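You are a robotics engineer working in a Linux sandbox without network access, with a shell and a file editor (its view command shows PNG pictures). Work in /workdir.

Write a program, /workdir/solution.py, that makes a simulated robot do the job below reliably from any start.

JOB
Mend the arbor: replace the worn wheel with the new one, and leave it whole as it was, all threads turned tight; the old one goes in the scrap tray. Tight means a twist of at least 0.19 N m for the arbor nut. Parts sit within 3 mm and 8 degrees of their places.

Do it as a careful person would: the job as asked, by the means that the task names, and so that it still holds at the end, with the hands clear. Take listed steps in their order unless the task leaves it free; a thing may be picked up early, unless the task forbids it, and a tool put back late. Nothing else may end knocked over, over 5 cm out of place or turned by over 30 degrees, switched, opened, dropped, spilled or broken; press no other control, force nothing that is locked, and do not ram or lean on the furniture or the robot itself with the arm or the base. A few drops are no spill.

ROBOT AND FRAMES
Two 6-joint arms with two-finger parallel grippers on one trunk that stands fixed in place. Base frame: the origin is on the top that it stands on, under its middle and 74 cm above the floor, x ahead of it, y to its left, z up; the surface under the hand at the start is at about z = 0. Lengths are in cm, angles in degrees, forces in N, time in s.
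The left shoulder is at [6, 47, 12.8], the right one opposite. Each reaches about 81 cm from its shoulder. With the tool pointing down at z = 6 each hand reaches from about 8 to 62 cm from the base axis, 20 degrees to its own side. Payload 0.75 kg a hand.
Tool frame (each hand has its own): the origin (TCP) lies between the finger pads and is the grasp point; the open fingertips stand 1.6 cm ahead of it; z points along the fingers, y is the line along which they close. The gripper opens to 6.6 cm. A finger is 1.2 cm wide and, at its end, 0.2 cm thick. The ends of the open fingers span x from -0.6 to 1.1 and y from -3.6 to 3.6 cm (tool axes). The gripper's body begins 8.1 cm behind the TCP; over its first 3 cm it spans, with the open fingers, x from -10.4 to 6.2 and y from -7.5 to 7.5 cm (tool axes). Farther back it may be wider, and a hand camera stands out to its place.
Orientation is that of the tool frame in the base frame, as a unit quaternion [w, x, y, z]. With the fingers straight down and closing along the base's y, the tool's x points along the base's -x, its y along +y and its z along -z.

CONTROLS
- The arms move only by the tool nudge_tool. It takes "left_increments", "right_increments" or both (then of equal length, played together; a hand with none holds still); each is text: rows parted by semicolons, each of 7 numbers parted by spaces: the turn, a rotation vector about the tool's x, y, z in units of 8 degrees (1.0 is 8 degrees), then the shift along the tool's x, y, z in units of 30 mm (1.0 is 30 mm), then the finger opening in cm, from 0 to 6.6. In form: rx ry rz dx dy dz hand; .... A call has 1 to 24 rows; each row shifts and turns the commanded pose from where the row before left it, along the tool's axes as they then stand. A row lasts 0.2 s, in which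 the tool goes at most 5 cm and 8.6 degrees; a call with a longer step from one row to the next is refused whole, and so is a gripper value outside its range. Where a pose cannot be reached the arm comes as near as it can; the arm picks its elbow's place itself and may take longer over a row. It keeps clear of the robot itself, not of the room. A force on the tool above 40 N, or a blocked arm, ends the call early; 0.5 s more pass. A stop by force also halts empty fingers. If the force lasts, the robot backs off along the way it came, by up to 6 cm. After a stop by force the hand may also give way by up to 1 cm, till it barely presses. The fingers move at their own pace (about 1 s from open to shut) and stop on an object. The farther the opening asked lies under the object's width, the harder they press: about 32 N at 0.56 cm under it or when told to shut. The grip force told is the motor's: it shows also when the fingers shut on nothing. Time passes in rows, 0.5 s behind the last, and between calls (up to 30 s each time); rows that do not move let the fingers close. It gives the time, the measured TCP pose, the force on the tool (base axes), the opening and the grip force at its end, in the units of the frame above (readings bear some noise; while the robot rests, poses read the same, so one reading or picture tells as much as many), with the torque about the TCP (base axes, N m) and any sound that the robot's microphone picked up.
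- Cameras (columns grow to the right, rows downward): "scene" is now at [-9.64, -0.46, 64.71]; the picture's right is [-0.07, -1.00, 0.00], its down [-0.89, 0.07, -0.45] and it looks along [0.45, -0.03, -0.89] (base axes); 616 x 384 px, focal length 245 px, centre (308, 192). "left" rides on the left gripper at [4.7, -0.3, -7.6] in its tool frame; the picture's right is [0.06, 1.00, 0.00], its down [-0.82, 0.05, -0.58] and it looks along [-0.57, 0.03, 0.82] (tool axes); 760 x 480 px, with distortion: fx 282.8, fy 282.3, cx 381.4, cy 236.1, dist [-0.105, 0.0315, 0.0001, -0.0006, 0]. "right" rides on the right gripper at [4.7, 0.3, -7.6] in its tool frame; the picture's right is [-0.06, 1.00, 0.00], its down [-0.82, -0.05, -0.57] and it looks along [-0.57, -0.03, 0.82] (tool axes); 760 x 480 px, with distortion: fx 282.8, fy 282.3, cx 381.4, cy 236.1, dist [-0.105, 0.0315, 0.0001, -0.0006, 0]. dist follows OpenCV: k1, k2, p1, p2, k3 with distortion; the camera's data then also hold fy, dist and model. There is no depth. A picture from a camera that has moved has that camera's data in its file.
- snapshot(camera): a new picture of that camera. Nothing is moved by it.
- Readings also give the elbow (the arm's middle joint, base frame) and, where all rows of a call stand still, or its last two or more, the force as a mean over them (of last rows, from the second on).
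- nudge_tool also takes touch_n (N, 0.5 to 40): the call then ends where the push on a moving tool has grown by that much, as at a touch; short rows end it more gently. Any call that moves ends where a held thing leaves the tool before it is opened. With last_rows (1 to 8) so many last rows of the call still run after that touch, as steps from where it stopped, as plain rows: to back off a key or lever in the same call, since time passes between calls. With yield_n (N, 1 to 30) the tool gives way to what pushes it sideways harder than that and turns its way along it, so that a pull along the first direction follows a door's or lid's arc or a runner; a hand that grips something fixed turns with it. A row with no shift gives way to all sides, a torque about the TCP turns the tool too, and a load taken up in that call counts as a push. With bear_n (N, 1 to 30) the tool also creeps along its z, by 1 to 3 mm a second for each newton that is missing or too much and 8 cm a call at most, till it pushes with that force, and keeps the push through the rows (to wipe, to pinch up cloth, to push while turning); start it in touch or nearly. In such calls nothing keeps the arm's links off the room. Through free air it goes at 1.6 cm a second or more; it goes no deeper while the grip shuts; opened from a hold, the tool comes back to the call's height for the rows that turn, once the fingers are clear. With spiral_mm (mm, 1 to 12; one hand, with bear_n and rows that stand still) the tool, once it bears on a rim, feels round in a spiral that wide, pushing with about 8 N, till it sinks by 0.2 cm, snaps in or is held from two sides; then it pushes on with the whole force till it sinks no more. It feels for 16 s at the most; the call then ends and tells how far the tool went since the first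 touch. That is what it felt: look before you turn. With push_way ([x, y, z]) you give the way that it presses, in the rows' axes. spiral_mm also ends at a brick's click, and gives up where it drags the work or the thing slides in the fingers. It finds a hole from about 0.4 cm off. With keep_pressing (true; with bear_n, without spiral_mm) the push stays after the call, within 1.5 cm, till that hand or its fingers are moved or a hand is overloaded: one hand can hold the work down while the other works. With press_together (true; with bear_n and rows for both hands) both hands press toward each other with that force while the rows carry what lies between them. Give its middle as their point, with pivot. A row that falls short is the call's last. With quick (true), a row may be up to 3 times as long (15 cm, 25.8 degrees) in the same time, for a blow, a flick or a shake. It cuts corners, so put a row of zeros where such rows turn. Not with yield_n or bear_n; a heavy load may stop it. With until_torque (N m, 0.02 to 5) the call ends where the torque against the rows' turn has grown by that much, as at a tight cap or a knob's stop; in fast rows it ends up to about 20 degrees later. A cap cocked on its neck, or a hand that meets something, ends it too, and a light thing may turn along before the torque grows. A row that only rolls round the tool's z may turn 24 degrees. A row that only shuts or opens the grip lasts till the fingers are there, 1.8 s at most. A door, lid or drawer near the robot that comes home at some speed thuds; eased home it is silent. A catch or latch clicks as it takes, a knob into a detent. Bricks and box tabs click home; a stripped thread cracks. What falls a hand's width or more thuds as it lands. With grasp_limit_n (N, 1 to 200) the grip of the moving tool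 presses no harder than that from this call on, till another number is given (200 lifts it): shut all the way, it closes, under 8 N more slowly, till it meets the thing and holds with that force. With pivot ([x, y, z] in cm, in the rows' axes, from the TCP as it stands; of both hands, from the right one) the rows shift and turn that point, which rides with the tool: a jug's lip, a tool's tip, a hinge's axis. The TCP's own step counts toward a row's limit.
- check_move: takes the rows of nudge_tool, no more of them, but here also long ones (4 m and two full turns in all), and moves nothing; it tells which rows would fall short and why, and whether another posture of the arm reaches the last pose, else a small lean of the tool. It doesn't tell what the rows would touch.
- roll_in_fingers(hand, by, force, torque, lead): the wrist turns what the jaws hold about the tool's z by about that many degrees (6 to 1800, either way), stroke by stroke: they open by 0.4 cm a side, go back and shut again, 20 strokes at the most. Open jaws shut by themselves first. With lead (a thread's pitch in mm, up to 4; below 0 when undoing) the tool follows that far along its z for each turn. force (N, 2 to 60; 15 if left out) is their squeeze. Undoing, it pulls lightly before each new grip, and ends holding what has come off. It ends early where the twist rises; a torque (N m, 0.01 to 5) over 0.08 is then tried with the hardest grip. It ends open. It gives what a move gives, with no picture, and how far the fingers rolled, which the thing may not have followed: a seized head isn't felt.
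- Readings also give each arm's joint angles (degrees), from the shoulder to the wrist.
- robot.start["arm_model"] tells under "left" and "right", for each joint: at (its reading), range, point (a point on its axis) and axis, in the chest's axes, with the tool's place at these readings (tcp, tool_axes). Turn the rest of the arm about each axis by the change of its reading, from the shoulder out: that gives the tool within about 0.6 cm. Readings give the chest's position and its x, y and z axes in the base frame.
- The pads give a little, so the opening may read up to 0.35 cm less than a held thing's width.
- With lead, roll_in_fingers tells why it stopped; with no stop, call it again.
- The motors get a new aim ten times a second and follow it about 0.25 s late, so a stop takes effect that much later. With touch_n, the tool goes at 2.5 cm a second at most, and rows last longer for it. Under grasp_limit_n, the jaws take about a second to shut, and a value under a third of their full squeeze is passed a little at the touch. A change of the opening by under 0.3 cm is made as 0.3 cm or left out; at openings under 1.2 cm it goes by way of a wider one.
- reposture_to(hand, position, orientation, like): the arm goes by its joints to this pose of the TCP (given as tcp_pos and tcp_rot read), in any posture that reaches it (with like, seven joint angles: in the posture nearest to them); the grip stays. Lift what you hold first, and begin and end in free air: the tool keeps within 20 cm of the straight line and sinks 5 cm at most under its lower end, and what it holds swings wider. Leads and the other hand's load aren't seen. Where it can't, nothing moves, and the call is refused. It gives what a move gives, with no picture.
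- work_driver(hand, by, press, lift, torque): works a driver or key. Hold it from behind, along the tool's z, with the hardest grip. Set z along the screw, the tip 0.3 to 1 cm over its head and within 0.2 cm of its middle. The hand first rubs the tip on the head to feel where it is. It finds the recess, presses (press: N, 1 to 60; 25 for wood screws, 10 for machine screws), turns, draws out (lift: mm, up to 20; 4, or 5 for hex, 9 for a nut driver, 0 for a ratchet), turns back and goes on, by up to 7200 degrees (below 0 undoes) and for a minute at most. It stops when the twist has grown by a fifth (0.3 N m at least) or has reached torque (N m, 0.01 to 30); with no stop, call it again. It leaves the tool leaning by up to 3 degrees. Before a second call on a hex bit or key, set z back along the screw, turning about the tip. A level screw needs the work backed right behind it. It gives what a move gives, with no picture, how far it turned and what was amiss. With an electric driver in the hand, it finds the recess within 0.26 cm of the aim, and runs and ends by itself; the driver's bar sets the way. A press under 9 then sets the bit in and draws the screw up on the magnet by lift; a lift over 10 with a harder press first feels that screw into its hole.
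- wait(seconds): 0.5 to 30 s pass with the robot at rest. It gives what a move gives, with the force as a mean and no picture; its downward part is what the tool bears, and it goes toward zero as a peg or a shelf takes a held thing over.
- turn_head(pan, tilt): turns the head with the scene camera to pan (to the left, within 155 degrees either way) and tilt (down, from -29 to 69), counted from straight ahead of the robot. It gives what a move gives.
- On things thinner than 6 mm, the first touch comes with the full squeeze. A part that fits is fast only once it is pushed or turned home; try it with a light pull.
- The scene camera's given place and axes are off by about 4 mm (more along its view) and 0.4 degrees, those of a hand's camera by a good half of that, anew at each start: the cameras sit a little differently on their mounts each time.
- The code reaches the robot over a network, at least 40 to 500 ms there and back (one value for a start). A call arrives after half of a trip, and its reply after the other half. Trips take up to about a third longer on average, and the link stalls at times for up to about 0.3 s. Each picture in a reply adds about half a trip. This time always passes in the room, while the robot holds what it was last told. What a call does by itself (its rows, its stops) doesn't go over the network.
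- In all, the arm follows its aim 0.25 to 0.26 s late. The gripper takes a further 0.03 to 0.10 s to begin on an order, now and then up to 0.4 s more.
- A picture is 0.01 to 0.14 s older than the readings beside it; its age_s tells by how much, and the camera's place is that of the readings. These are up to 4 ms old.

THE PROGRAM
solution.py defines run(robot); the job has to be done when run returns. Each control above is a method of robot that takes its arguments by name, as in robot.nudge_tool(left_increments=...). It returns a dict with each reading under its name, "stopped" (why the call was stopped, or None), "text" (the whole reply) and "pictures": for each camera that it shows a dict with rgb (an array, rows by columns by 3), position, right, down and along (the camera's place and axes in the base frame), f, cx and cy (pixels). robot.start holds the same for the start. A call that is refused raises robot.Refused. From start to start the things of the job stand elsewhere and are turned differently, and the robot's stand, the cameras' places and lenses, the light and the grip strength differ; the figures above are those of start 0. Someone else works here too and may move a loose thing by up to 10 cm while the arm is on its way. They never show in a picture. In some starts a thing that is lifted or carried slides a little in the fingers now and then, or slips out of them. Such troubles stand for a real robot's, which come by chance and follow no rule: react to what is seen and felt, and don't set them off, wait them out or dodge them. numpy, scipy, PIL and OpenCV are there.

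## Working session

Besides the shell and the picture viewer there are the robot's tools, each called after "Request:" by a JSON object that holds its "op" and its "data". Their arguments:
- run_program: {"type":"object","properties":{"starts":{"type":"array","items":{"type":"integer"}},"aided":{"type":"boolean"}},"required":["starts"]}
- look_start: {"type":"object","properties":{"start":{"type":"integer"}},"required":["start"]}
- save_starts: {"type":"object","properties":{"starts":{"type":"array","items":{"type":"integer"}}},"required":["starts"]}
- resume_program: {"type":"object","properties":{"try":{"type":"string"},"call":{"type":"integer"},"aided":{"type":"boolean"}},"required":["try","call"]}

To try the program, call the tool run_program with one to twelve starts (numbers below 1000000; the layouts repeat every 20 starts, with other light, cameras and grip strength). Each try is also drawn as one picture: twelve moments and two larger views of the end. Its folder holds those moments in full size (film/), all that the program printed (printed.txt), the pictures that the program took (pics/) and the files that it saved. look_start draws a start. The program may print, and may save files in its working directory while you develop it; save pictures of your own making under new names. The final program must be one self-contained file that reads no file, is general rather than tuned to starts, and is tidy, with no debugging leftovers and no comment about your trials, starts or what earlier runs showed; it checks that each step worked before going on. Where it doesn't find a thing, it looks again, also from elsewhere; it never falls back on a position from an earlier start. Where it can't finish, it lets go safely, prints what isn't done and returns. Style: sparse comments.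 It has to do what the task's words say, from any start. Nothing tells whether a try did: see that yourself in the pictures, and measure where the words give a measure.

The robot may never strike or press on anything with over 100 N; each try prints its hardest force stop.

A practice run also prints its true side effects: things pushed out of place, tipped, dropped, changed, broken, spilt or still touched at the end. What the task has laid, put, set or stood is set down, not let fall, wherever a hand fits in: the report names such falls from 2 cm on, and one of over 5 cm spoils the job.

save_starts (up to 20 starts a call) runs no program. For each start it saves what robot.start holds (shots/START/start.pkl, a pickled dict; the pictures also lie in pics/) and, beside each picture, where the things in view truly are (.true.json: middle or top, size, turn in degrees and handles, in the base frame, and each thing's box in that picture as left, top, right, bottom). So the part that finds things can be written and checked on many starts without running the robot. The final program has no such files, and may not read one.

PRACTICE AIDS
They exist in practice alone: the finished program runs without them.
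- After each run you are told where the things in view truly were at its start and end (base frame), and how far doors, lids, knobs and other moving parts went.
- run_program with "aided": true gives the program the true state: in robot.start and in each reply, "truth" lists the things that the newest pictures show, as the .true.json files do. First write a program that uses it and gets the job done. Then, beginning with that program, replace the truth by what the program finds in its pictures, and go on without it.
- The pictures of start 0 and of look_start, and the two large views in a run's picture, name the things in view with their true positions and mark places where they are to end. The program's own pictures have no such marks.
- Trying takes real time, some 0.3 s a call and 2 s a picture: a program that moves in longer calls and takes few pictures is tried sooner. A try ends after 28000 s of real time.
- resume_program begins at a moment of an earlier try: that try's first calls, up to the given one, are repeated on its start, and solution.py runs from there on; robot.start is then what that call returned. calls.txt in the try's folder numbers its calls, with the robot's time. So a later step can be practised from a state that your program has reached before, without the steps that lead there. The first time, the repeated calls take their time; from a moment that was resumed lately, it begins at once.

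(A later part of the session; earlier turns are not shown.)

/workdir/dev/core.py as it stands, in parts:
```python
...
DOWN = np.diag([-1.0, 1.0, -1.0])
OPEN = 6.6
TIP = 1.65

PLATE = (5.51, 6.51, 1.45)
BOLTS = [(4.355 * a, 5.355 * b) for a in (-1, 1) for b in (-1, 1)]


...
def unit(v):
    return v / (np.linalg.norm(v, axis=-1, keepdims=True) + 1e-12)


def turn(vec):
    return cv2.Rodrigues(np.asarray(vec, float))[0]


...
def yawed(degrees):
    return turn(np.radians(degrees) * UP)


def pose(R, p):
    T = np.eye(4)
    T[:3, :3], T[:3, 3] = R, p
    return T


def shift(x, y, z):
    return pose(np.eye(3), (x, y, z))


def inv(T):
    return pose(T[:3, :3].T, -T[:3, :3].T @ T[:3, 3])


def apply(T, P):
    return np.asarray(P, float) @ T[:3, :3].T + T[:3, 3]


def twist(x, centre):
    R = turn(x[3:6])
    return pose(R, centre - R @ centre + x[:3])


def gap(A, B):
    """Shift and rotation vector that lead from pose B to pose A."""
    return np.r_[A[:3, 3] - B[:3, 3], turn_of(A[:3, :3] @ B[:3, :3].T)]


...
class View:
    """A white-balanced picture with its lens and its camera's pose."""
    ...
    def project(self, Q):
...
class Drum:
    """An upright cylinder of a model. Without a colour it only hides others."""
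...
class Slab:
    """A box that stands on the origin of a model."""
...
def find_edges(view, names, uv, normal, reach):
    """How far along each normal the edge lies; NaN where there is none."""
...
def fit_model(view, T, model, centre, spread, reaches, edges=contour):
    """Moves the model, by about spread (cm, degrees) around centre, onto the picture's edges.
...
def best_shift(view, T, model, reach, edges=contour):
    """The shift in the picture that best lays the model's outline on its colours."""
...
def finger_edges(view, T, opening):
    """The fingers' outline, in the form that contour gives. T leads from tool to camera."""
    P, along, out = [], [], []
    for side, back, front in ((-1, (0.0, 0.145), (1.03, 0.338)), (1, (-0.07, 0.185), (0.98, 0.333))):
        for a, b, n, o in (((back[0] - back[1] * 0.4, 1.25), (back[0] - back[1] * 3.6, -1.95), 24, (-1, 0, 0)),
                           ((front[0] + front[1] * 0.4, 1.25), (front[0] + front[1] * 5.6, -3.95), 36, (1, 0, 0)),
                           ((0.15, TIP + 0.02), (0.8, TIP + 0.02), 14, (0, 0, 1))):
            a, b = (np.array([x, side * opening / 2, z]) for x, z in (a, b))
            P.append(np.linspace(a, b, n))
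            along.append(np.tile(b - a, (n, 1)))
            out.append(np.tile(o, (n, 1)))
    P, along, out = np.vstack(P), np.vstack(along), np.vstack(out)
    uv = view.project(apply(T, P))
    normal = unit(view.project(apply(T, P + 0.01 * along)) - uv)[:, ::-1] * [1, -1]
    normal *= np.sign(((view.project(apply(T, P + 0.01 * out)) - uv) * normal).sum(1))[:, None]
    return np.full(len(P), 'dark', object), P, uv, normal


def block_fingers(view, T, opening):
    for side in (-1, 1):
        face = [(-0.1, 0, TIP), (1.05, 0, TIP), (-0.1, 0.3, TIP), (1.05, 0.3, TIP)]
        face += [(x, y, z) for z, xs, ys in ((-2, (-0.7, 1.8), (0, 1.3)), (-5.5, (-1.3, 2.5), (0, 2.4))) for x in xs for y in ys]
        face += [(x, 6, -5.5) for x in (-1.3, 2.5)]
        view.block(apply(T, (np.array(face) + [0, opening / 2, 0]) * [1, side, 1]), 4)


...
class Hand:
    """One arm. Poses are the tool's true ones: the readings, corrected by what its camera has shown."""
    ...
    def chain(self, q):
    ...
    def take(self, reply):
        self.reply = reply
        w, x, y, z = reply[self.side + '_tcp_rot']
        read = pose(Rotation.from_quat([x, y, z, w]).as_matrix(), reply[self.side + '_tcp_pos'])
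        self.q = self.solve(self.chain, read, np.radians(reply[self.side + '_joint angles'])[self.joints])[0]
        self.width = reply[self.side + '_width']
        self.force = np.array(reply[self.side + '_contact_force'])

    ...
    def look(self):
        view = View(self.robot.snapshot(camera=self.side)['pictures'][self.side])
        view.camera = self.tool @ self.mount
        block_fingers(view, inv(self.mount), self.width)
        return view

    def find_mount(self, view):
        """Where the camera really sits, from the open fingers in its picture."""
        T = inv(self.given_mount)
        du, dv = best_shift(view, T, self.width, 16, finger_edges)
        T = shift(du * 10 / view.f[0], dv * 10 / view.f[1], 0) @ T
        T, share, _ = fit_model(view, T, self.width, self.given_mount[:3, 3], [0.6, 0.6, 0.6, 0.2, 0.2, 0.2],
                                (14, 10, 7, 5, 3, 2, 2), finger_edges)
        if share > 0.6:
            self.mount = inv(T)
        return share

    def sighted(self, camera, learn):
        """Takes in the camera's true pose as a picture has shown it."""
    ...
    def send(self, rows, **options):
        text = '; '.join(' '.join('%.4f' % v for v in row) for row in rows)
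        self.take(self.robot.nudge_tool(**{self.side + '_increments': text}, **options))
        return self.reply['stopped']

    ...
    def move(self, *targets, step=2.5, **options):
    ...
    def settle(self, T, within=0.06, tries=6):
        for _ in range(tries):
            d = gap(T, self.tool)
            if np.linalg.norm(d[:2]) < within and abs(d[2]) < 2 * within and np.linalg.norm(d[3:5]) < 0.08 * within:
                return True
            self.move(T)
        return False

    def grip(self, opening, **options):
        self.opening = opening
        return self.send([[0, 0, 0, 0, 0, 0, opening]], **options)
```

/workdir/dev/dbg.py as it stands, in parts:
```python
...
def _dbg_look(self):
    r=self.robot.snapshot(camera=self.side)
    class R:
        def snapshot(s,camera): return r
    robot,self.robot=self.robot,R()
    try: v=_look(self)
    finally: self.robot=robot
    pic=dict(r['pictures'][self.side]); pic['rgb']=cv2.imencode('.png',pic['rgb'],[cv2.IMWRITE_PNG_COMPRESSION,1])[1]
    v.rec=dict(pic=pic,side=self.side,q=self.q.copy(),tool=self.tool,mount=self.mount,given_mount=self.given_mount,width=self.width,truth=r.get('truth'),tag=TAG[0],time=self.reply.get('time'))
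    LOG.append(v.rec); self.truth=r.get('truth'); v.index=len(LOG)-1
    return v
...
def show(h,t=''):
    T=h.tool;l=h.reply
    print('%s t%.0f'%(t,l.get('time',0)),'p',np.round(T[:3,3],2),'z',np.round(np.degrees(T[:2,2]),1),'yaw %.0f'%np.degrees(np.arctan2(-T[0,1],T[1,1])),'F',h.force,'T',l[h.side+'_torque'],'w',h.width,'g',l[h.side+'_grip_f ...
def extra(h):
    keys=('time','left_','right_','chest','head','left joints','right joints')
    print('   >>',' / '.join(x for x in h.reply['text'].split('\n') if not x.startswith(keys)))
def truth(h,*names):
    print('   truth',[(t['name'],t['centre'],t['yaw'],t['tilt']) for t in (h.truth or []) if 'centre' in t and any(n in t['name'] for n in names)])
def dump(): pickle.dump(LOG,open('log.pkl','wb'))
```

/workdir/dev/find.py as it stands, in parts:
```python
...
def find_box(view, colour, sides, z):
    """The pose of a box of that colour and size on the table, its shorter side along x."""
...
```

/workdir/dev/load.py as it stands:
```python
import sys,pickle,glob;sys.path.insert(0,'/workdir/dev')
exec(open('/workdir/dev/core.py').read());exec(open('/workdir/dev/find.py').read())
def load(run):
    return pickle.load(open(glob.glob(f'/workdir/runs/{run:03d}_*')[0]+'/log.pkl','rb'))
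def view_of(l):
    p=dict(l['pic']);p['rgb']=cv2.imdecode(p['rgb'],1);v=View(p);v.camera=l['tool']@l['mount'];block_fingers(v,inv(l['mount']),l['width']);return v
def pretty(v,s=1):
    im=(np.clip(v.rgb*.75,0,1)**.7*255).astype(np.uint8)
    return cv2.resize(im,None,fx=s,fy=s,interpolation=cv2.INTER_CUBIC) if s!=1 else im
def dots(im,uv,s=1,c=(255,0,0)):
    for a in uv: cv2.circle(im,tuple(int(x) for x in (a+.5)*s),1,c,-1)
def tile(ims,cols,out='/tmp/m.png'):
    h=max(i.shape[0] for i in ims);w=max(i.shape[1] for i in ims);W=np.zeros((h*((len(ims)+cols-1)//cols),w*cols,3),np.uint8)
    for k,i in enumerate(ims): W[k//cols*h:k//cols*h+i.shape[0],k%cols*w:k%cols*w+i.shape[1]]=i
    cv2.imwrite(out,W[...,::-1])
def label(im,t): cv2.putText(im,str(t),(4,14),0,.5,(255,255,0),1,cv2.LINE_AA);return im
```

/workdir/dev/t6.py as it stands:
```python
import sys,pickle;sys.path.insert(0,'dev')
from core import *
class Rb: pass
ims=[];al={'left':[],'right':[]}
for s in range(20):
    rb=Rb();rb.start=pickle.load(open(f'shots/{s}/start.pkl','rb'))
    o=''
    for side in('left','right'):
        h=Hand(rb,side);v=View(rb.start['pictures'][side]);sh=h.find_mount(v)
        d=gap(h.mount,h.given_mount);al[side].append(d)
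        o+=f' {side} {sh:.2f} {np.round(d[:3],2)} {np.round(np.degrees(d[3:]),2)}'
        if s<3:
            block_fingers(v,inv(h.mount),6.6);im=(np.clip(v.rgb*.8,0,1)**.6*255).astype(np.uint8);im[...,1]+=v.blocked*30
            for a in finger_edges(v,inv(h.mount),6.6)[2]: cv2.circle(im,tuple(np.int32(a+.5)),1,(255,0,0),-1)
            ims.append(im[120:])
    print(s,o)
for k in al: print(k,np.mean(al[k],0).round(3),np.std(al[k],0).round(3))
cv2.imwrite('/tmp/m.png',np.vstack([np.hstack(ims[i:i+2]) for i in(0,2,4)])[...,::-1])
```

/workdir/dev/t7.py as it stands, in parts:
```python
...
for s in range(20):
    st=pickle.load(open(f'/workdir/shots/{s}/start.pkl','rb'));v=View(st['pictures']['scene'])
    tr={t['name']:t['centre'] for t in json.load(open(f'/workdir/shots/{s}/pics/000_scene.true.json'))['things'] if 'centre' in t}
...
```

Request:
{"op": "run_program", "data": {"starts": [0,1,2,8,11,19], "aided": true}}

```text
start 0: the program ran to its end; ended at 33 s after 23 calls; force stops 0; side effects: none; picture: runs/005_start0/film.png
truly, at the start (base frame, cm): new wheel middle [9.7, 16.3, 0.8], turned 22.0 degrees; blue wheel middle [22.0, 10.0, 8.5], turned -90.0 degrees; arbor flange middle [22.0, 10.0, 9.6], turned -90.0 degrees; arbor nut middle [22.0, 10.0, 10.9], turned -90.0 degrees; thread cap middle [22.0, 10.0, 12.7], turned -90.0 degrees; worn wheel middle [22.0, 10.0, 5.2], turned -90.0 degrees; scrap tray top [22.0, -10.0, 0.4], turned -90.0 degrees; scrap tray middle [22.0, -10.0, 1.4], turned -90.0 degrees; leaflet middle [54.9, 2.7, 13.3], turned -80.0 degrees
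truly, at the end (base frame, cm): new wheel middle [9.7, 16.3, 0.8], turned 22.0 degrees; blue wheel middle [22.0, 10.0, 8.5], turned -90.0 degrees; arbor flange middle [22.0, 10.0, 9.6], turned -90.0 degrees; arbor nut middle [22.0, 10.0, 10.9], turned -90.0 degrees; thread cap middle [22.0, 10.0, 12.7], turned -90.0 degrees; worn wheel middle [22.0, 10.0, 5.2], turned -90.0 degrees; scrap tray top [22.0, -10.0, 0.4], turned -90.0 degrees; scrap tray middle [22.0, -10.0, 1.4], turned -90.0 degrees; leaflet middle [54.9, 2.7, 13.3], turned -80.0 degrees
 t4 p [22.58 10.41 19.88] z [0.3 0.2] yaw -0 F [ 0.2 -1.   3.2] T [0.14, 0.13, -0.01] w 6.6 g 0.0 stop: None | 
  loc 0.95 226 [-0.7   0.47  0.79] [-2.31  4.73  3.25]
 t6 p [22.66 10.35 17.84] z [0.1 0.3] yaw -0 F [ 0.4 -1.2  3.3] T [0.09, 0.16, 0.03] w 6.6 g 0.0 stop: None | 
  loc 0.89 203 [-0.07  0.06 -0.04] [ 0.09 -0.19 -0.12]
 t9 p [22.62 10.47 17.94] z [-0.   0.4] yaw -80 F [-0.8  2.5 -3.5] T [-0.17, -0.05, -0.01] w 6.6 g 0.0 stop: None | 
  loc 0.87 202 [ 0.36  0.49 -0.03] [-0.42  0.21 -0.03]
 t13 p [22.66 10.36 17.86] z [0.3 0.3] yaw -150 F [-0.7  2.1 -1.3] T [-0.08, -0.09, -0.01] w 6.6 g 0.1 stop: None | 
  loc 0.86 190 [ 0.54 -0.23  0.  ] [ 0.03  0.66 -0.08]
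 t22 p [22.7  10.37 18.09] z [-0.  -0.3] yaw 80 F [ 1.7 -6.6 -0.8] T [0.0, 0.1, -0.03] w 6.6 g 0.1 stop: None | 
  loc 0.91 210 [-0.57 -0.76 -0.03] [ 0.69 -0.41  0.07]
 t25 p [22.62 10.43 17.9 ] z [0.  0.1] yaw 0 F [ 3.4 -9.1  1.4] T [0.2, -0.01, 0.01] w 6.6 g 0.1 stop: None | 
  loc 0.90 205 [-0.4   0.52  0.09] [-0.33 -0.4   0.02]
 t30 p [21.94 24.05 16.16] z [-0.1 -0.5] yaw 90 F [ 4.1 -4.6  1.2] T [0.14, 0.17, 0.06] w 6.6 g 0.0 stop: None | 
 t31 p [21.96 23.99 16.18] z [-0.1 -0.7] yaw 90 F [ 3.2 -5.8  0.4] T [-0.05, -0.1, -0.03] w 4.99 g 0.1 stop: None | 
 t32 p [21.94 24.   16.15] z [-0.2 -0.7] yaw 90 F [ 2.3 -4.2  0.6] T [0.01, -0.11, 0.03] w 3.5 g 0.0 stop: None | 
 t33 p [21.96 24.02 16.22] z [-0.1 -0.8] yaw 90 F [ 3.3 -6.1  0.9] T [0.13, 0.17, 0.04] w 2.0 g 0.1 stop: None |

start 1: the program ran to its end; ended at 32 s after 23 calls; force stops 0; side effects: none; picture: runs/005_start1/film.png
truly, at the start (base frame, cm): new wheel middle [20.2, 21.8, 0.8], turned 167.0 degrees; blue wheel middle [22.0, 5.0, 8.5], turned -90.0 degrees; arbor flange middle [22.0, 5.0, 9.6], turned -90.0 degrees; arbor nut middle [22.0, 5.0, 10.9], turned -90.0 degrees; thread cap middle [22.0, 5.0, 12.7], turned -90.0 degrees; worn wheel middle [22.0, 5.0, 5.2], turned -90.0 degrees; scrap tray top [22.0, -15.0, 0.4], turned -90.0 degrees; leaflet middle [49.2, 4.9, 13.3], turned -89.0 degrees; scrap tray middle [22.0, -15.0, 1.4], turned -90.0 degrees
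truly, at the end (base frame, cm): arbor flange middle [22.0, 5.0, 3.9], turned -90.0 degrees; new wheel middle [20.2, 21.8, 0.8], turned 167.0 degrees; wheel spacer middle [22.0, 5.0, 6.9], turned -90.0 degrees; blue wheel middle [22.0, 5.0, 8.5], turned -90.0 degrees; arbor flange middle [22.0, 5.0, 9.6], turned -90.0 degrees; arbor nut middle [22.0, 5.0, 10.9], turned -90.0 degrees; thread cap middle [22.0, 5.0, 12.7], turned -90.0 degrees; worn wheel middle [22.0, 5.0, 5.2], turned -90.0 degrees; scrap tray top [22.0, -15.0, 0.4], turned -90.0 degrees; scrap tray middle [22.0, -15.0, 1.4], turned -90.0 degrees; leaflet middle [49.2, 4.9, 13.3], turned -89.0 degrees
 t4 p [22.06  5.93 19.53] z [-0.5  0.7] yaw -0 F [ 2.2 -6.   3.3] T [0.22, 0.14, 0.01] w 6.59 g 0.1 stop: None | 
  loc 0.92 214 [ 0.93  2.45 -0.25] [ 3.79  1.34 -0.86]
 t5 p [22.04  5.86 17.88] z [-0.  0.] yaw 0 F [ 0.6 -0.2  3.9] T [0.24, 0.06, 0.01] w 6.59 g 0.0 stop: None | 
  loc 0.85 194 [-0.06 -0.06 -0.02] [ 0.2   0.04 -0.  ]
 t9 p [22.09  5.89 17.49] z [0.1 0.3] yaw -80 F [ 1.8 -5.9 -1.7] T [-0.14, -0.08, -0.01] w 6.59 g 0.0 stop: None | 
  loc 0.91 211 [-0.04 -0.14 -0.02] [-0.43  0.17  0.01]
 t12 p [22.25  5.96 18.05] z [0.4 0.1] yaw -150 F [ 2.1 -7.  -0.1] T [0.19, 0.13, -0.03] w 6.59 g 0.0 stop: None | 
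  loc 0.92 206 [-0.11 -0.02  0.01] [ 0.02  0.5  -0.07]
 t21 p [22.15  5.87 18.1 ] z [ 0.3 -0.5] yaw 80 F [ 0.7 -3.1  2.3] T [0.22, 0.08, 0.04] w 6.59 g 0.1 stop: None | 
  loc 0.94 224 [0.01 0.22 0.03] [ 0.61 -0.32  0.  ]
 t24 p [22.11  5.91 18.23] z [ 0.  -0.1] yaw 0 F [-1.6  5.4 -2.1] T [-0.15, -0.03, 0.06] w 6.59 g 0.1 stop: None | 
  loc 0.91 209 [ 0.12 -0.04  0.01] [-0.27 -0.35  0.04]
 t29 p [21.97 24.09 16.22] z [ 0.1 -1. ] yaw 90 F [ 3.5 -6.9  1.8] T [0.2, 0.04, -0.07] w 6.59 g 0.0 stop: None | 
 t30 p [21.98 24.11 16.18] z [ 0.  -1.2] yaw 90 F [ 3.2 -6.2  2.4] T [0.23, 0.09, -0.05] w 4.99 g 0.0 stop: None | 
 t31 p [21.99 24.12 16.18] z [ 0.  -1.2] yaw 90 F [ 2.8 -4.1 -0.2] T [-0.07, -0.11, 0.01] w 3.51 g 0.2 stop: None | 
 t32 p [22.   24.12 16.17] z [ 0.1 -1.3] yaw 90 F [ 1.8 -2.  -0.8] T [-0.04, -0.11, -0.04] w 1.99 g 0.1 stop: None |

start 2: the program ran to its end; ended at 32 s after 23 calls; force stops 0; side effects: none; picture: runs/005_start2/film.png
truly, at the start (base frame, cm): new wheel middle [10.3, 13.9, 0.8], turned 102.0 degrees; blue wheel middle [27.0, 5.0, 8.5], turned -90.0 degrees; arbor flange middle [27.0, 5.0, 9.6], turned -90.0 degrees; arbor nut middle [27.0, 5.0, 10.9], turned -90.0 degrees; thread cap middle [27.0, 5.0, 12.7], turned -90.0 degrees; worn wheel middle [27.0, 5.0, 5.2], turned -90.0 degrees; scrap tray top [27.0, -15.0, 0.4], turned -90.0 degrees; scrap tray middle [27.0, -15.0, 1.4], turned -90.0 degrees; leaflet middle [49.0, 22.9, 13.3], turned -75.0 degrees
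truly, at the end (base frame, cm): arbor flange middle [27.0, 5.0, 3.9], turned -90.0 degrees; new wheel middle [10.3, 13.9, 0.8], turned 102.0 degrees; wheel spacer middle [27.0, 5.0, 6.9], turned -90.0 degrees; blue wheel middle [27.0, 5.0, 8.5], turned -90.0 degrees; arbor flange middle [27.0, 5.0, 9.6], turned -90.0 degrees; arbor nut middle [27.0, 5.0, 10.9], turned -90.0 degrees; thread cap middle [27.0, 5.0, 12.7], turned -90.0 degrees; worn wheel middle [27.0, 5.0, 5.2], turned -90.0 degrees; scrap tray top [27.0, -15.0, 0.4], turned -90.0 degrees; leaflet middle [49.0, 22.9, 13.3], turned -75.0 degrees; scrap tray middle [27.0, -15.0, 1.4], turned -90.0 degrees
 t4 p [26.27  5.09 19.93] z [-0.3  0. ] yaw -0 F [ 0.3 -1.9  4.1] T [0.24, 0.05, 0.0] w 6.6 g 0.0 stop: None | 
  loc 0.84 193 [-0.47  0.73  0.04] [ 2.54 -2.24 -2.55]
 t5 p [26.29  5.14 18.07] z [-0.1  0.3] yaw 0 F [ 1.2 -1.3  3.5] T [0.2, 0.08, -0.03] w 6.6 g 0.1 stop: None | 
  loc 0.84 192 [-0.   -0.04 -0.02] [-0.04 -0.08 -0.04]
 t8 p [26.22  5.11 17.62] z [-0.4  0.2] yaw -80 F [-2.8  4.3 -4.3] T [-0.09, -0.07, 0.02] w 6.6 g 0.0 stop: None | 
  loc 0.87 201 [ 0.51 -0.22 -0.03] [-0.13  0.15 -0.  ]
 t12 p [26.29  5.16 17.51] z [0.2 0.3] yaw -150 F [ 0.8 -1.  -2.9] T [-0.17, -0.14, 0.03] w 6.6 g 0.1 stop: None | 
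  loc 0.86 192 [-0.05 -0.44  0.05] [ 0.19  0.2  -0.1 ]
 t20 p [26.17  5.11 17.68] z [-0.2 -0. ] yaw 80 F [ 1.9 -2.4 -1.9] T [-0.18, -0.09, -0.01] w 6.6 g 0.1 stop: None | 
  loc 0.93 216 [-0.75  0.23 -0.03] [-0.02 -0.32 -0.  ]
 t24 p [26.16  5.27 17.88] z [-0.4  0.1] yaw 0 F [-5.   9.2 -4.6] T [-0.21, -0.11, 0.02] w 6.6 g 0.1 stop: None | 
  loc 0.90 207 [ 0.31  0.43 -0.01] [-0.07  0.02  0.08]
 t28 p [22.18 23.96 16.12] z [ 0.5 -0.9] yaw 90 F [ 4.7 -6.9  0.5] T [-0.22, -0.08, 0.01] w 6.6 g 0.1 stop: None | 
 t30 p [22.17 24.01 16.08] z [ 0.4 -0.8] yaw 90 F [ 3.1 -5.6 -0.2] T [-0.15, -0.11, 0.01] w 5.0 g 0.0 stop: None | 
 t31 p [22.17 24.03 16.08] z [ 0.4 -0.8] yaw 90 F [ 2.5 -3.9 -0.3] T [-0.18, -0.16, 0.03] w 3.5 g 0.0 stop: None | 
 t32 p [22.16 24.04 16.08] z [ 0.4 -0.6] yaw 90 F [ 2.4 -4.1 -0.1] T [-0.18, -0.13, 0.02] w 2.0 g 0.1 stop: None |

start 8: the program ran to its end; ended at 34 s after 23 calls; force stops 0; side effects: none; picture: runs/005_start8/film.png
truly, at the start (base frame, cm): new wheel middle [12.2, 23.8, 0.8], turned -9.0 degrees; blue wheel middle [22.0, 10.0, 8.5], turned -90.0 degrees; arbor flange middle [22.0, 10.0, 9.6], turned -90.0 degrees; arbor nut middle [22.0, 10.0, 10.9], turned -90.0 degrees; thread cap middle [22.0, 10.0, 12.7], turned -90.0 degrees; worn wheel middle [22.0, 10.0, 5.2], turned -90.0 degrees; scrap tray top [22.0, -10.0, 0.4], turned -90.0 degrees; scrap tray middle [22.0, -10.0, 1.4], turned -90.0 degrees; leaflet middle [49.9, 5.3, 13.3], turned -74.0 degrees
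truly, at the end (base frame, cm): arbor flange middle [22.0, 10.0, 3.9], turned -90.0 degrees; new wheel middle [12.2, 23.8, 0.8], turned -9.0 degrees; blue wheel middle [22.0, 10.0, 8.5], turned -90.0 degrees; arbor flange middle [22.0, 10.0, 9.6], turned -90.0 degrees; arbor nut middle [22.0, 10.0, 10.9], turned -90.0 degrees; thread cap middle [22.0, 10.0, 12.7], turned -90.0 degrees; worn wheel middle [22.0, 10.0, 5.2], turned -90.0 degrees; scrap tray top [22.0, -10.0, 0.4], turned -90.0 degrees; scrap tray middle [22.0, -10.0, 1.4], turned -90.0 degrees; leaflet middle [49.9, 5.3, 13.3], turned -74.0 degrees
 t5 p [21.98 10.75 20.08] z [0.1 0.5] yaw 0 F [ 0.5 -0.4  3.2] T [0.14, 0.16, -0.04] w 6.6 g 0.1 stop: None | 
  loc 0.91 213 [-0.39  1.21 -0.19] [-0.46  1.44  2.08]
 t6 p [21.91 10.77 17.84] z [0.2 0.5] yaw 0 F [0. 0. 3.] T [0.18, 0.15, -0.01] w 6.6 g 0.0 stop: None | 
  loc 0.85 194 [ 0.07 -0.03 -0.05] [ 0.22  0.   -0.05]
 t10 p [21.98 10.65 17.39] z [0.2 0.5] yaw -80 F [-0.1 -1.5 -1.7] T [-0.17, -0.04, 0.0] w 6.6 g 0.2 stop: None | 
  loc 0.92 212 [ 0.24 -0.14 -0.02] [-0.34  0.4   0.06]
 t13 p [21.87 10.65 18.09] z [ 0.3 -0.3] yaw -151 F [ 3.4 -8.4  2.5] T [0.23, 0.02, 0.0] w 6.6 g 0.1 stop: None | 
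  loc 0.93 210 [-0.02 -0.29  0.04] [ 0.22  0.38 -0.08]
 t22 p [21.88 10.67 17.83] z [ 0.3 -0.3] yaw 80 F [ 2.7 -5.1  1.5] T [0.19, 0.11, 0.01] w 6.6 g 0.1 stop: None | 
  loc 0.91 214 [-0.41  0.17 -0.02] [ 0.38 -0.62  0.03]
 t26 p [21.8  10.92 17.9 ] z [-0.3  0.1] yaw 0 F [-2.4  4.5 -2.7] T [-0.13, -0.1, 0.04] w 6.6 g 0.0 stop: None | 
  loc 0.87 199 [0.18 0.25 0.01] [-0.34 -0.15 -0.02]
 t30 p [22.09 23.99 16.09] z [ 0.  -0.4] yaw 90 F [ 3.6 -5.1  1.7] T [0.16, 0.2, -0.02] w 6.6 g 0.0 stop: None | 
 t31 p [22.16 24.06 16.01] z [ 0.3 -0.3] yaw 90 F [ 3.6 -5.   2.1] T [0.16, 0.2, 0.02] w 5.02 g 0.0 stop: None | 
 t32 p [22.13 24.04 16.09] z [ 0.3 -0.5] yaw 90 F [ 2.7 -3.3  0.3] T [0.06, 0.1, 0.02] w 3.5 g 0.0 stop: None | 
 t34 p [22.13 24.04 16.09] z [ 0.3 -0.5] yaw 90 F [ 3.8 -3.1  1.2] T [0.12, 0.07, -0.01] w 2.01 g 0.1 stop: None |

start 11: the program ran to its end; ended at 33 s after 23 calls; force stops 0; side effects: none; picture: runs/005_start11/film.png
truly, at the start (base frame, cm): new wheel middle [33.9, 23.6, 0.8], turned -130.0 degrees; blue wheel middle [27.0, 10.0, 8.5], turned -90.0 degrees; arbor flange middle [27.0, 10.0, 9.6], turned -90.0 degrees; arbor nut middle [27.0, 10.0, 10.9], turned -90.0 degrees; thread cap middle [27.0, 10.0, 12.7], turned -90.0 degrees; worn wheel middle [27.0, 10.0, 5.2], turned -90.0 degrees; scrap tray top [27.0, -10.0, 0.4], turned -90.0 degrees; scrap tray middle [27.0, -10.0, 1.4], turned -90.0 degrees; leaflet middle [56.4, 17.7, 13.3], turned -98.0 degrees
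truly, at the end (base frame, cm): arbor flange middle [27.0, 10.0, 3.9], turned -90.0 degrees; new wheel middle [33.9, 23.6, 0.8], turned -130.0 degrees; wheel spacer middle [27.0, 10.0, 6.9], turned -90.0 degrees; blue wheel middle [27.0, 10.0, 8.5], turned -90.0 degrees; arbor flange middle [27.0, 10.0, 9.6], turned -90.0 degrees; arbor nut middle [27.0, 10.0, 10.9], turned -90.0 degrees; thread cap middle [27.0, 10.0, 12.7], turned -90.0 degrees; worn wheel middle [27.0, 10.0, 5.2], turned -90.0 degrees; scrap tray top [27.0, -10.0, 0.4], turned -90.0 degrees; scrap tray middle [27.0, -10.0, 1.4], turned -90.0 degrees; leaflet middle [56.4, 17.7, 13.3], turned -98.0 degrees
 t4 p [26.47 10.08 19.88] z [-0.1  0.2] yaw -0 F [-0.3  0.5  2. ] T [0.06, 0.07, 0.02] w 6.59 g 0.0 stop: None | 
  loc 0.88 203 [-0.02  0.16 -0.47] [ 0.34 -1.1   0.4 ]
 t5 p [26.58 10.15 17.87] z [-0.2  0.3] yaw 0 F [ 0.  -1.2  3.5] T [0.21, -0.01, -0.02] w 6.59 g 0.1 stop: None | 
  loc 0.84 193 [ 0.02 -0.02  0.02] [-0.03 -0.04 -0.02]
 t9 p [26.76  9.86 17.79] z [0.2 0.2] yaw -80 F [-3.8  7.  -1.9] T [-0.13, -0.09, 0.0] w 6.59 g 0.0 stop: None | 
  loc 0.93 220 [-0.15 -0.39 -0.01] [-0.24  0.6  -0.01]
 t13 p [26.78 10.14 17.57] z [0.1 0.7] yaw -150 F [ 3.3 -5.  -0.1] T [-0.11, 0.03, 0.01] w 6.59 g 0.1 stop: None | 
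  loc 0.91 203 [-0.29  0.01  0.02] [ 0.48  0.41 -0.19]
 t21 p [26.69  9.94 18.11] z [ 0.2 -0.3] yaw 80 F [ 1.1 -1.7  0. ] T [-0.03, 0.02, 0.0] w 6.59 g 0.0 stop: None | 
  loc 0.92 220 [ 0.09  0.57 -0.02] [ 0.28 -0.81  0.2 ]
 t25 p [26.52 10.   18.08] z [-0.1 -0.2] yaw 0 F [-1.6  2.3 -0.7] T [0.07, -0.03, 0.0] w 6.59 g 0.0 stop: None | 
  loc 0.88 204 [ 0.34 -0.22  0.03] [-0.48 -0.29 -0.06]
 t29 p [21.96 24.18 16.06] z [ 0.  -0.5] yaw 90 F [ 3.2 -4.6  1. ] T [-0.06, 0.07, -0.03] w 6.59 g 0.1 stop: None | 
 t30 p [21.93 24.21 16.04] z [ 0.  -0.5] yaw 90 F [ 2.9 -5.2  1.6] T [0.1, -0.04, 0.0] w 5.0 g 0.0 stop: None | 
 t32 p [21.93 24.21 16.04] z [ 0.  -0.5] yaw 90 F [ 2.5 -4.   1.8] T [0.1, 0.03, -0.04] w 3.5 g 0.1 stop: None | 
 t33 p [21.92 24.2  16.04] z [ 0.  -0.5] yaw 90 F [ 1.1 -2.4  0.4] T [0.15, 0.01, -0.01] w 2.0 g 0.1 stop: None |

start 19: the program ran to its end; ended at 42 s after 23 calls; force stops 0; side effects: none; picture: runs/005_start19/film.png
truly, at the start (base frame, cm): new wheel middle [20.4, 19.7, 0.8], turned -170.0 degrees; blue wheel middle [22.0, 10.0, 8.5], turned -90.0 degrees; arbor flange middle [22.0, 10.0, 9.6], turned -90.0 degrees; arbor nut middle [22.0, 10.0, 10.9], turned -90.0 degrees; thread cap middle [22.0, 10.0, 12.7], turned -90.0 degrees; worn wheel middle [22.0, 10.0, 5.2], turned -90.0 degrees; scrap tray top [22.0, -10.0, 0.4], turned -90.0 degrees; leaflet middle [43.7, 27.6, 13.3], turned -110.0 degrees; scrap tray middle [22.0, -10.0, 1.4], turned -90.0 degrees
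truly, at the end (base frame, cm): arbor flange middle [22.0, 10.0, 3.9], turned -90.0 degrees; new wheel middle [20.4, 19.7, 0.8], turned -170.0 degrees; wheel spacer middle [22.0, 10.0, 6.9], turned -90.0 degrees; blue wheel middle [22.0, 10.0, 8.5], turned -90.0 degrees; arbor flange middle [22.0, 10.0, 9.6], turned -90.0 degrees; arbor nut middle [22.0, 10.0, 10.9], turned -90.0 degrees; thread cap middle [22.0, 10.0, 12.7], turned -90.0 degrees; worn wheel middle [22.0, 10.0, 5.2], turned -90.0 degrees; scrap tray top [22.0, -10.0, 0.4], turned -90.0 degrees; leaflet middle [43.7, 27.6, 13.3], turned -110.0 degrees; scrap tray middle [22.0, -10.0, 1.4], turned -90.0 degrees
 t5 p [22.84 10.55 19.88] z [0.2 0.5] yaw 0 F [ 0.2 -0.3  2.3] T [0.09, 0.13, -0.03] w 6.6 g 0.0 stop: None | 
  loc 0.85 210 [1.19 0.86 0.58] [ 0.98  0.32 -2.14]
 t7 p [22.81 10.47 17.95] z [0.  0.1] yaw 0 F [ 0.5 -0.7  2.9] T [0.16, -0.03, 0.0] w 6.6 g 0.0 stop: None | 
  loc 0.82 187 [-0.06  0.09  0.01] [ 0.17 -0.   -0.  ]
 t11 p [23.05 10.33 17.88] z [ 0.  -0.2] yaw -80 F [-1.4  3.2 -1.4] T [0.0, -0.07, -0.02] w 6.6 g 0.0 stop: None | 
  loc 0.87 202 [-0.04 -0.07 -0.  ] [-0.34  0.15  0.13]
 t16 p [22.86 10.49 17.64] z [0.4 0.3] yaw -150 F [ 2.3 -5.1 -1. ] T [0.01, 0.09, 0.0] w 6.6 g 0.1 stop: None | 
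  loc 0.86 189 [-0.01 -0.02  0.04] [ 0.11  0.26 -0.28]
 t25 p [22.95 10.62 17.86] z [0.1 0.2] yaw 80 F [ 3.5 -6.6 -0.3] T [0.19, -0.01, -0.05] w 6.6 g 0.1 stop: None | 
  loc 0.93 219 [-0.01  0.08 -0.04] [ 0.21 -0.22  0.15]
 t30 p [22.9  10.55 18.06] z [-0.  -0.1] yaw 0 F [-2.2  5.6 -1.8] T [0.09, -0.03, -0.02] w 6.6 g 0.1 stop: None | 
  loc 0.80 184 [ 0.04 -0.02  0.04] [ 0.05 -0.14  0.05]
 t35 p [22.01 23.89 16.03] z [ 0.2 -0.6] yaw 90 F [ 3.5 -5.5  0.5] T [-0.06, 0.0, -0.02] w 6.6 g 0.1 stop: None | 
 t37 p [22.09 23.98 16.01] z [ 0.  -0.6] yaw 90 F [ 3.3 -6.9  0.1] T [0.12, 0.03, 0.01] w 4.99 g 0.0 stop: None | 
 t39 p [22.07 24.   16.06] z [ 0.3 -0.6] yaw 90 F [ 4.2 -5.   1.5] T [0.15, 0.17, 0.0] w 3.5 g 0.1 stop: None | 
 t41 p [22.04 23.98 16.06] z [ 0.2 -0.7] yaw 90 F [ 2.5 -5.1  1.6] T [0.14, 0.04, 0.02] w 2.01 g 0.0 stop: None |
```

```bash
cd /workdir/dev; cat > t8.py <<'EOF'
from load import *
from scipy.sparse import lil_matrix
np.set_printoptions(suppress=True,linewidth=200)
class Rb: pass
items=[]  # (mount index, view, width)
M0=[];MR={}
for s in (0,1,2,8,11,19):
    L=pickle.load(open(f'/workdir/runs/005_start{s}/log.pkl','rb'))
    rb=Rb();rb.start=pickle.load(open(f'/workdir/shots/{s}/start.pkl','rb'));h=Hand(rb,'left')
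    G=h.given_mount;R=[l for l in L if 'camera' in l][1:]
    def f(x):
        m=twist(x[:6],G[:3,3])@G;E=twist(x[6:],R[0]['tool'][:3,3])
        return np.r_[np.concatenate([gap(l['camera']@inv(m),E@h.chain(l['q'])[0])/np.r_[[.03]*3,[.002]*3] for l in R]),x[2],x[5]*100]
    r=least_squares(f,np.zeros(12));MR[s]=r.x[:6]
    print(s,r.x[:2].round(2),np.degrees(r.x[3:5]).round(2),'res',np.std(r.fun).round(2))
    M0.append(G)
    for l in L:
        if l['tag']=='fing': items.append((len(M0)-1,view_of(l),l['width']))
nroll=len(M0);MRl=list(MR.values())
for s in range(20):
    rb=Rb();rb.start=pickle.load(open(f'/workdir/shots/{s}/start.pkl','rb'))
    for side in('left','right'):
        if side=='left' and s in MR: continue
        h=Hand(rb,side);M0.append(h.given_mount);items.append((len(M0)-1,View(rb.start['pictures'][side]),h.width))
# lines: per finger: back (x0,y0,x1,y1 at z 1.25,-1.95), front (x0,y0,x1,y1 at z=1.25,-2.5), tip (z0,z1)
g=np.array([[-.06,0,-.52,0,1.16,.1,2.1,.6,1.67,1.67],[-.14,0,-.73,0,1.11,.1,2.05,.6,1.67,1.67]]).ravel()
def lines(g,w):
    P=[];al=[];out=[]
    for side,k in zip((-1,1),g.reshape(2,10)):
        for a,b,n,o in(((k[0],k[1],1.25),(k[2],k[3],-1.95),20,(-1,0,0)),((k[4],k[5],1.25),(k[6],k[7],-2.0),20,(1,0,0)),((.15,0,k[8]),(.8,0,k[9]),10,(0,0,1))):
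            a,b=[np.array([p[0],side*(w/2+p[1]),p[2]]) for p in(a,b)]
            P.append(np.linspace(a,b,n));al.append(np.tile(b-a,(n,1)));out.append(np.tile(o,(n,1)))
    return np.vstack(P),np.vstack(al),np.vstack(out)
def edges(view,T,w):
    P,along,out=lines(g,w);uv=view.project(apply(T,P))
    normal=unit(view.project(apply(T,P+.01*along))-uv)[:,::-1]*[1,-1]
    normal*=np.sign(((view.project(apply(T,P+.01*out))-uv)*normal).sum(1))[:,None]
    return np.full(len(P),'dark',object),P,uv,normal
X=np.zeros((len(M0),6));mean=np.zeros(6)
def mount(i,x): return twist(x,M0[i][:3,3])@M0[i]
done=set()
for i,v,w in items:
    if i in done: continue
    done.add(i);T=inv(M0[i]);du,dv=best_shift(v,T,w,16,edges);T=shift(du/28,dv/28,0)@T
    T,sh,_=fit_model(v,T,w,M0[i][:3,3],[.6,.6,.6,.1,.1,.1],(14,10,7,5,3),edges);X[i]=gap(inv(T),M0[i])
for reach in(8,5,3,2,2):
    D=[]
    for i,v,w in items:
        nm,P,uv,n=edges(v,inv(mount(i,X[i])),w);d=find_edges(v,nm,uv,n,reach);ok=np.isfinite(d);D.append((ok,uv[ok]+d[ok,None]*n[ok],n[ok]))
    def f(x):
        gg=x[:20];XX=x[26:].reshape(-1,6);mu=x[20:26]
        r=[((v.project(apply(inv(mount(i,XX[i])),lines(gg,w)[0][ok]))-a)*n).sum(1) for (i,v,w),(ok,a,n) in zip(items,D)]
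        r=np.concatenate(r);r=np.sign(r)*np.sqrt(np.log1p((r/.6)**2))*.6
        pr=((XX-np.r_[0,0,0,mu[3:]])/np.r_[.25,.2,.3,[.003]*3]).ravel()
        ro=[(XX[k]-MRl[k])[[0,1,3,4]]/[.02,.02,.001,.001] for k in range(nroll)]
        return np.r_[r,pr,np.ravel(ro),mu*[1,1,1,30,30,300],gg[[1,3,11,13]]/.03]
    x=np.r_[g,mean,X.ravel()]
    for it in range(3):
        r=f(x);J=np.zeros((len(r),len(x)))
        for k in range(26): e=np.zeros(len(x));e[k]=1e-5;J[:,k]=(f(x+e)-r)/1e-5
        owner=np.r_[np.concatenate([[i]*ok.sum() for (i,_,_),(ok,_,_) in zip(items,D)]),np.repeat(range(len(M0)),6),np.repeat(range(nroll),4),[-1]*10]
        for k in range(6):
            e=np.zeros(len(x));e[26+k::6]=1e-5;d=(f(x+e)-r)/1e-5;m=owner>=0;J[np.where(m)[0],26+k+6*owner[m].astype(int)]=d[m]
        x=x-np.linalg.lstsq(J,r,rcond=None)[0]*.8
    g=x[:20];mean=x[20:26];X=x[26:].reshape(-1,6);print(reach,np.median(abs(r)).round(3),len(r))
print(g.reshape(2,10).round(3));print(np.degrees(mean[3:]));print(np.c_[X[:6,:3],np.degrees(X[:6,3:])].round(2));print(X.mean(0).round(3),X.std(0).round(3))
for k in range(nroll):
    i,v,w=[it for it in items if it[0]==k][0]
    T0=inv(mount(k,mean*[0,0,0,1,1,1]));du,dv=best_shift(v,T0,w,16,edges)
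    T,sh,_=fit_model(v,shift(du/28,dv/28,0)@T0,w,M0[k][:3,3],[.6,.6,.6,.1,.1,.1],(14,10,7,5,3,2,2),edges);print(k,round(sh,2),(gap(inv(T),M0[k])-X[k])[:3].round(2))
EOF
time python3 t8.py
```

```text
0 [ 0.54 -0.01] [-0.09 -0.45] res 1.0
1 [-0.06  0.05] [-0.08 -0.37] res 0.42
2 [0.13 0.42] [ 0.06 -0.11] res 0.58
8 [0.1  0.23] [ 0.09 -0.35] res 0.35
11 [-0.23  0.13] [ 0.22 -0.44] res 0.52
19 [-0.    0.02] [-0.05 -0.2 ] res 0.49
8 0.137 5921
5 0.102 5891
3 0.045 5894
2 0.09 5983
2 0.021 5982
[[-0.161  0.021 -1.223  0.301  0.951  0.318  1.62   1.725  1.495  1.486]
 [-0.181  0.039 -1.118  0.261  0.996  0.177  1.647  1.668  1.483  1.479]]
[ 0.02234651 -0.37844566 -0.05644191]
[[ 0.55 -0.02 -0.6  -0.07 -0.43 -0.13]
 [-0.07  0.05  0.18 -0.07 -0.37 -0.06]
 [ 0.14  0.39 -0.03  0.11 -0.12 -0.44]
 [ 0.1   0.25  0.23  0.05 -0.34 -0.  ]
 [-0.24  0.15  0.5   0.18 -0.45 -0.06]
 [-0.02  0.03 -0.48 -0.05 -0.23 -0.02]]
[ 0.105  0.028 -0.123  0.    -0.007 -0.001] [0.216 0.133 0.265 0.001 0.001 0.002]
0 0.95 [ 0.    0.02 -0.02]
1 0.93 [-0.    0.01  0.  ]
2 0.9 [0.04 0.03 0.02]
3 0.97 [-0.   -0.01  0.01]
4 0.97 [-0.01 -0.02  0.  ]
5 0.94 [ 0.02  0.01 -0.  ]
real	0m10.430s
user	0m12.172s
sys	0m0.347s
```

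```bash
cd /workdir/dev; sed -e 's/MR\[s\]=r.x\[:6\]/MR[s]=r.x[:6]+np.r_[-.1,0,0,0,np.radians(.36),0]/' -e 's/mu\*\[1,1,1,30,30,300\]/mu*[1,1,1,3000,3000,3000]/' -e 's/gg\[\[1,3,11,13\]\]\/.03\]/gg[[1,3,11,13]]\/.1,(gg[[8,18]]-1.6)*100]/' -e 's/\[-1\]\*10/[-1]*12/' t8.py > t8b.py; python3 t8b.py | tail -17
```

```text
2 0.019 5972
[[-0.221  0.025 -1.369  0.338  0.941  0.344  1.585  1.761  1.601  1.591]
 [-0.225  0.027 -1.385  0.348  0.966  0.247  1.591  1.748  1.6    1.59 ]]
[ 0.00253169 -0.00069365 -0.00156899]
[[ 0.45 -0.02 -0.52 -0.07 -0.07 -0.08]
 [-0.16  0.05  0.26 -0.08 -0.    0.02]
 [ 0.04  0.39  0.05  0.1   0.24 -0.38]
 [ 0.01  0.25  0.31  0.05  0.02  0.06]
 [-0.34  0.16  0.58  0.17 -0.08  0.01]
 [-0.12  0.03 -0.4  -0.06  0.13  0.05]]
[ 0.006  0.028 -0.04   0.    -0.    -0.   ] [0.216 0.134 0.266 0.001 0.001 0.002]
0 0.95 [-0.    0.02 -0.02]
1 0.94 [-0.    0.01  0.01]
2 0.92 [0.03 0.03 0.02]
3 0.95 [-0.01 -0.01  0.02]
4 0.97 [-0.01 -0.03  0.01]
5 0.94 [ 0.02  0.   -0.  ]
```

```bash
cd /workdir; python3 - <<'EOF'
s=open('dev/core.py').read()
a=s.index('    P, along, out = [], [], []\n    for side, back');b=s.index('    P, along, out = np.vstack(P), np.vstack(along)')
s=s[:a]+'''    P, along, out = [], [], []
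    for side in (-1, 1):
        for a, b, n, o in FINGER_EDGES:
            a, b = (np.array([a, b]) + [0, opening / 2, 0]) * [1, side, 1]
            P.append(np.linspace(a, b, n))
            along.append(np.tile(b - a, (n, 1)))
            out.append(np.tile(o, (n, 1)))
'''+s[b:]
s=s.replace('TIP = 1.65\n','''TIP = 1.6
FINGER_EDGES = (((-0.223, 0.026, 1.25), (-1.377, 0.343, -1.95), 24, (-1, 0, 0)),
                ((0.953, 0.295, 1.25), (1.588, 1.755, -2.0), 24, (1, 0, 0)),
                ((0.15, 0, TIP), (0.8, 0, TIP), 12, (0, 0, 1)))
''')
s=s.replace('''        face = [(-0.1, 0, TIP), (1.05, 0, TIP), (-0.1, 0.3, TIP), (1.05, 0.3, TIP)]
        face += [(x, y, z) for z, xs, ys in ((-2, (-0.7, 1.8), (0, 1.3)), (-5.5, (-1.3, 2.5), (0, 2.4))) for x in xs for y in ys]
        face += [(x, 6, -5.5) for x in (-1.3, 2.5)]
''','''        face = [(-0.1, 0, TIP), (0.9, 0, TIP), (0.9, 0.2, TIP), (-2.6, 0.6, -5.5), (2.2, 3.2, -5.5), (1.6, 9, -5.5), (-2, 9, -5.5)]
''').replace('[0.6, 0.6, 0.6, 0.2, 0.2, 0.2]','[0.6, 0.6, 0.6, 0.1, 0.1, 0.1]')
open('dev/core.py','w').write(s)
EOF
python3 dev/t6.py | tail -8 | cut -c1-150
cat > dev/e2.py <<'EOF'

BASE=[Slab('green',*PLATE)]+[Drum('bolt',.47,1.45,1.7,b) for b in BOLTS]
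FULL=BASE+[Drum(None,2.9,4.4,6),Drum('blue',2.9,7.8,9.1),Drum(None,2,9.1,10.1),Drum(None,1.9,10.7,11.7),Drum('yellow',1.02,11.9,13.25)]
def locate(h,A,model,rough=False,learn=False):
    v=h.look();T=inv(v.camera)@A
    if rough:
        du,dv=best_shift(v,T,model,60);T=pose(turn([-dv/v.f[1],du/v.f[0],0]),[0,0,0])@T
        T,sh,n=fit_model(v,T,model,np.array([0,0,6.]),[2,2,2,6,6,6],(16,14,10,7,5,4,3,2,2))
    else: T,sh,n=fit_model(v,T,model,np.array([0,0,6.]),[.5,.5,.5,2,2,2],(10,7,5,3,2,2))
    before=h.tool
    if sh>.5: h.sighted(A@inv(T),learn)
    v.rec['camera']=A@inv(T);v.rec['A']=A
    d=gap(h.tool,before);print('  loc %.2f %d'%(sh,n),np.round(d[:3],2),np.round(np.degrees(d[3:]),2))
    return v
def at(A,z,yaw=0,dx=0,dy=0): return pose(yawed(yaw)@DOWN,A[:3,3]+[dx,dy,z])
def save_state(name,A,*hands):
    pickle.dump((A,[{k:v for k,v in h.__dict__.items() if k not in('robot','reply')} for h in hands]),open('state_%s.pkl'%name,'wb'))
def load_state(path,robot):
    A,ds=pickle.load(open(path,'rb'));hs=[]
    for d in ds:
        h=Hand.__new__(Hand);h.__dict__.update(d);h.robot=robot;hs.append(h)
    r=robot.wait(seconds=.5)
    for h in hs: h.take(r)
    return (A,*hs)
def setup(robot):
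    A=find_box(View(robot.start['pictures']['scene']),'green',(11,13),1.0)
    R=Hand(robot,'right');L=Hand(robot,'left')
    R.move(pose(yawed(90)@DOWN,A[:3,3]+[0,-24,22]))
    R.move(pose(turn(np.radians([35,0,0]))@yawed(90)@DOWN,A[:3,3]+[0,-13,7.5]))
    L.move(at(A,21));print('mount',L.find_mount(L.look()))
    locate(L,A,FULL,True,True)
    for p in(at(A,18,0,3,9),at(A,18,0,-5,3),at(A,17)):
        L.move(p);locate(L,A,FULL,False,True)
    return A,L,R
EOF
cat > dev/x.py <<'EOF'
def run(robot):
    A,L,R=setup(robot);print(A[:3,3])
    L.opening=3.4
    L.move(at(A,15.5));locate(L,A,FULL);L.settle(at(A,15.5));show(L)
    L.move(at(A,13.7),step=.5);show(L);L.settle(at(A,13.7));show(L);locate(L,A,FULL);R.look()
    L.grip(0,grasp_limit_n=25);show(L,'grip');extra(L);L.look();R.look()
    for i in range(8):
        L.send([[0,0,0,0,0,-.1,0]]*1);show(L,'pull');extra(L);R.look();truth(R,'cap')
    L.look()
    save_state('a',A,L,R);dump()
EOF
cat > dev/build.sh <<'EOF'
cd /workdir; cat dev/core.py dev/find.py dev/dbg.py dev/e2.py dev/x.py > solution.py
EOF
sh dev/build.sh
```

```text
14  left 0.99 [-0.15 -0.25  0.3 ] [ 0.02  0.01 -0.07] right 0.96 [ 0.03  0.07 -0.29] [-0.01  0.02  0.03]
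15  left 0.97 [ 0.26 -0.04 -0.12] [ 0.01 -0.01 -0.04] right 0.96 [ 0.08 -0.02 -0.01] [ 0.05  0.01 -0.04]
16  left 0.99 [ 0.14  0.26 -0.29] [ 0.03 -0.   -0.06] right 1.00 [ 0.06 -0.23  0.23] [-0.06  0.01  0.11]
17  left 0.99 [-0.14 -0.16  0.08] [-0.06 -0.03  0.09] right 1.00 [-0.25 -0.01  0.3 ] [-0.09  0.01  0.18]
18  left 1.00 [-0.18 -0.04  0.08] [ 0.07 -0.   -0.12] right 1.00 [ 0.04 -0.12  0.3 ] [-0.05 -0.01  0.1 ]
19  left 0.99 [-0.1   0.03 -0.39] [-0.03  0.01  0.04] right 1.00 [ 0.4  -0.11 -0.2 ] [ 0.03 -0.   -0.03]
left [ 0.03   0.071 -0.047  0.    -0.    -0.001] [0.223 0.161 0.306 0.001 0.    0.001]
right [-0.021 -0.017 -0.028 -0.    -0.     0.001] [0.209 0.089 0.225 0.001 0.    0.001]
```

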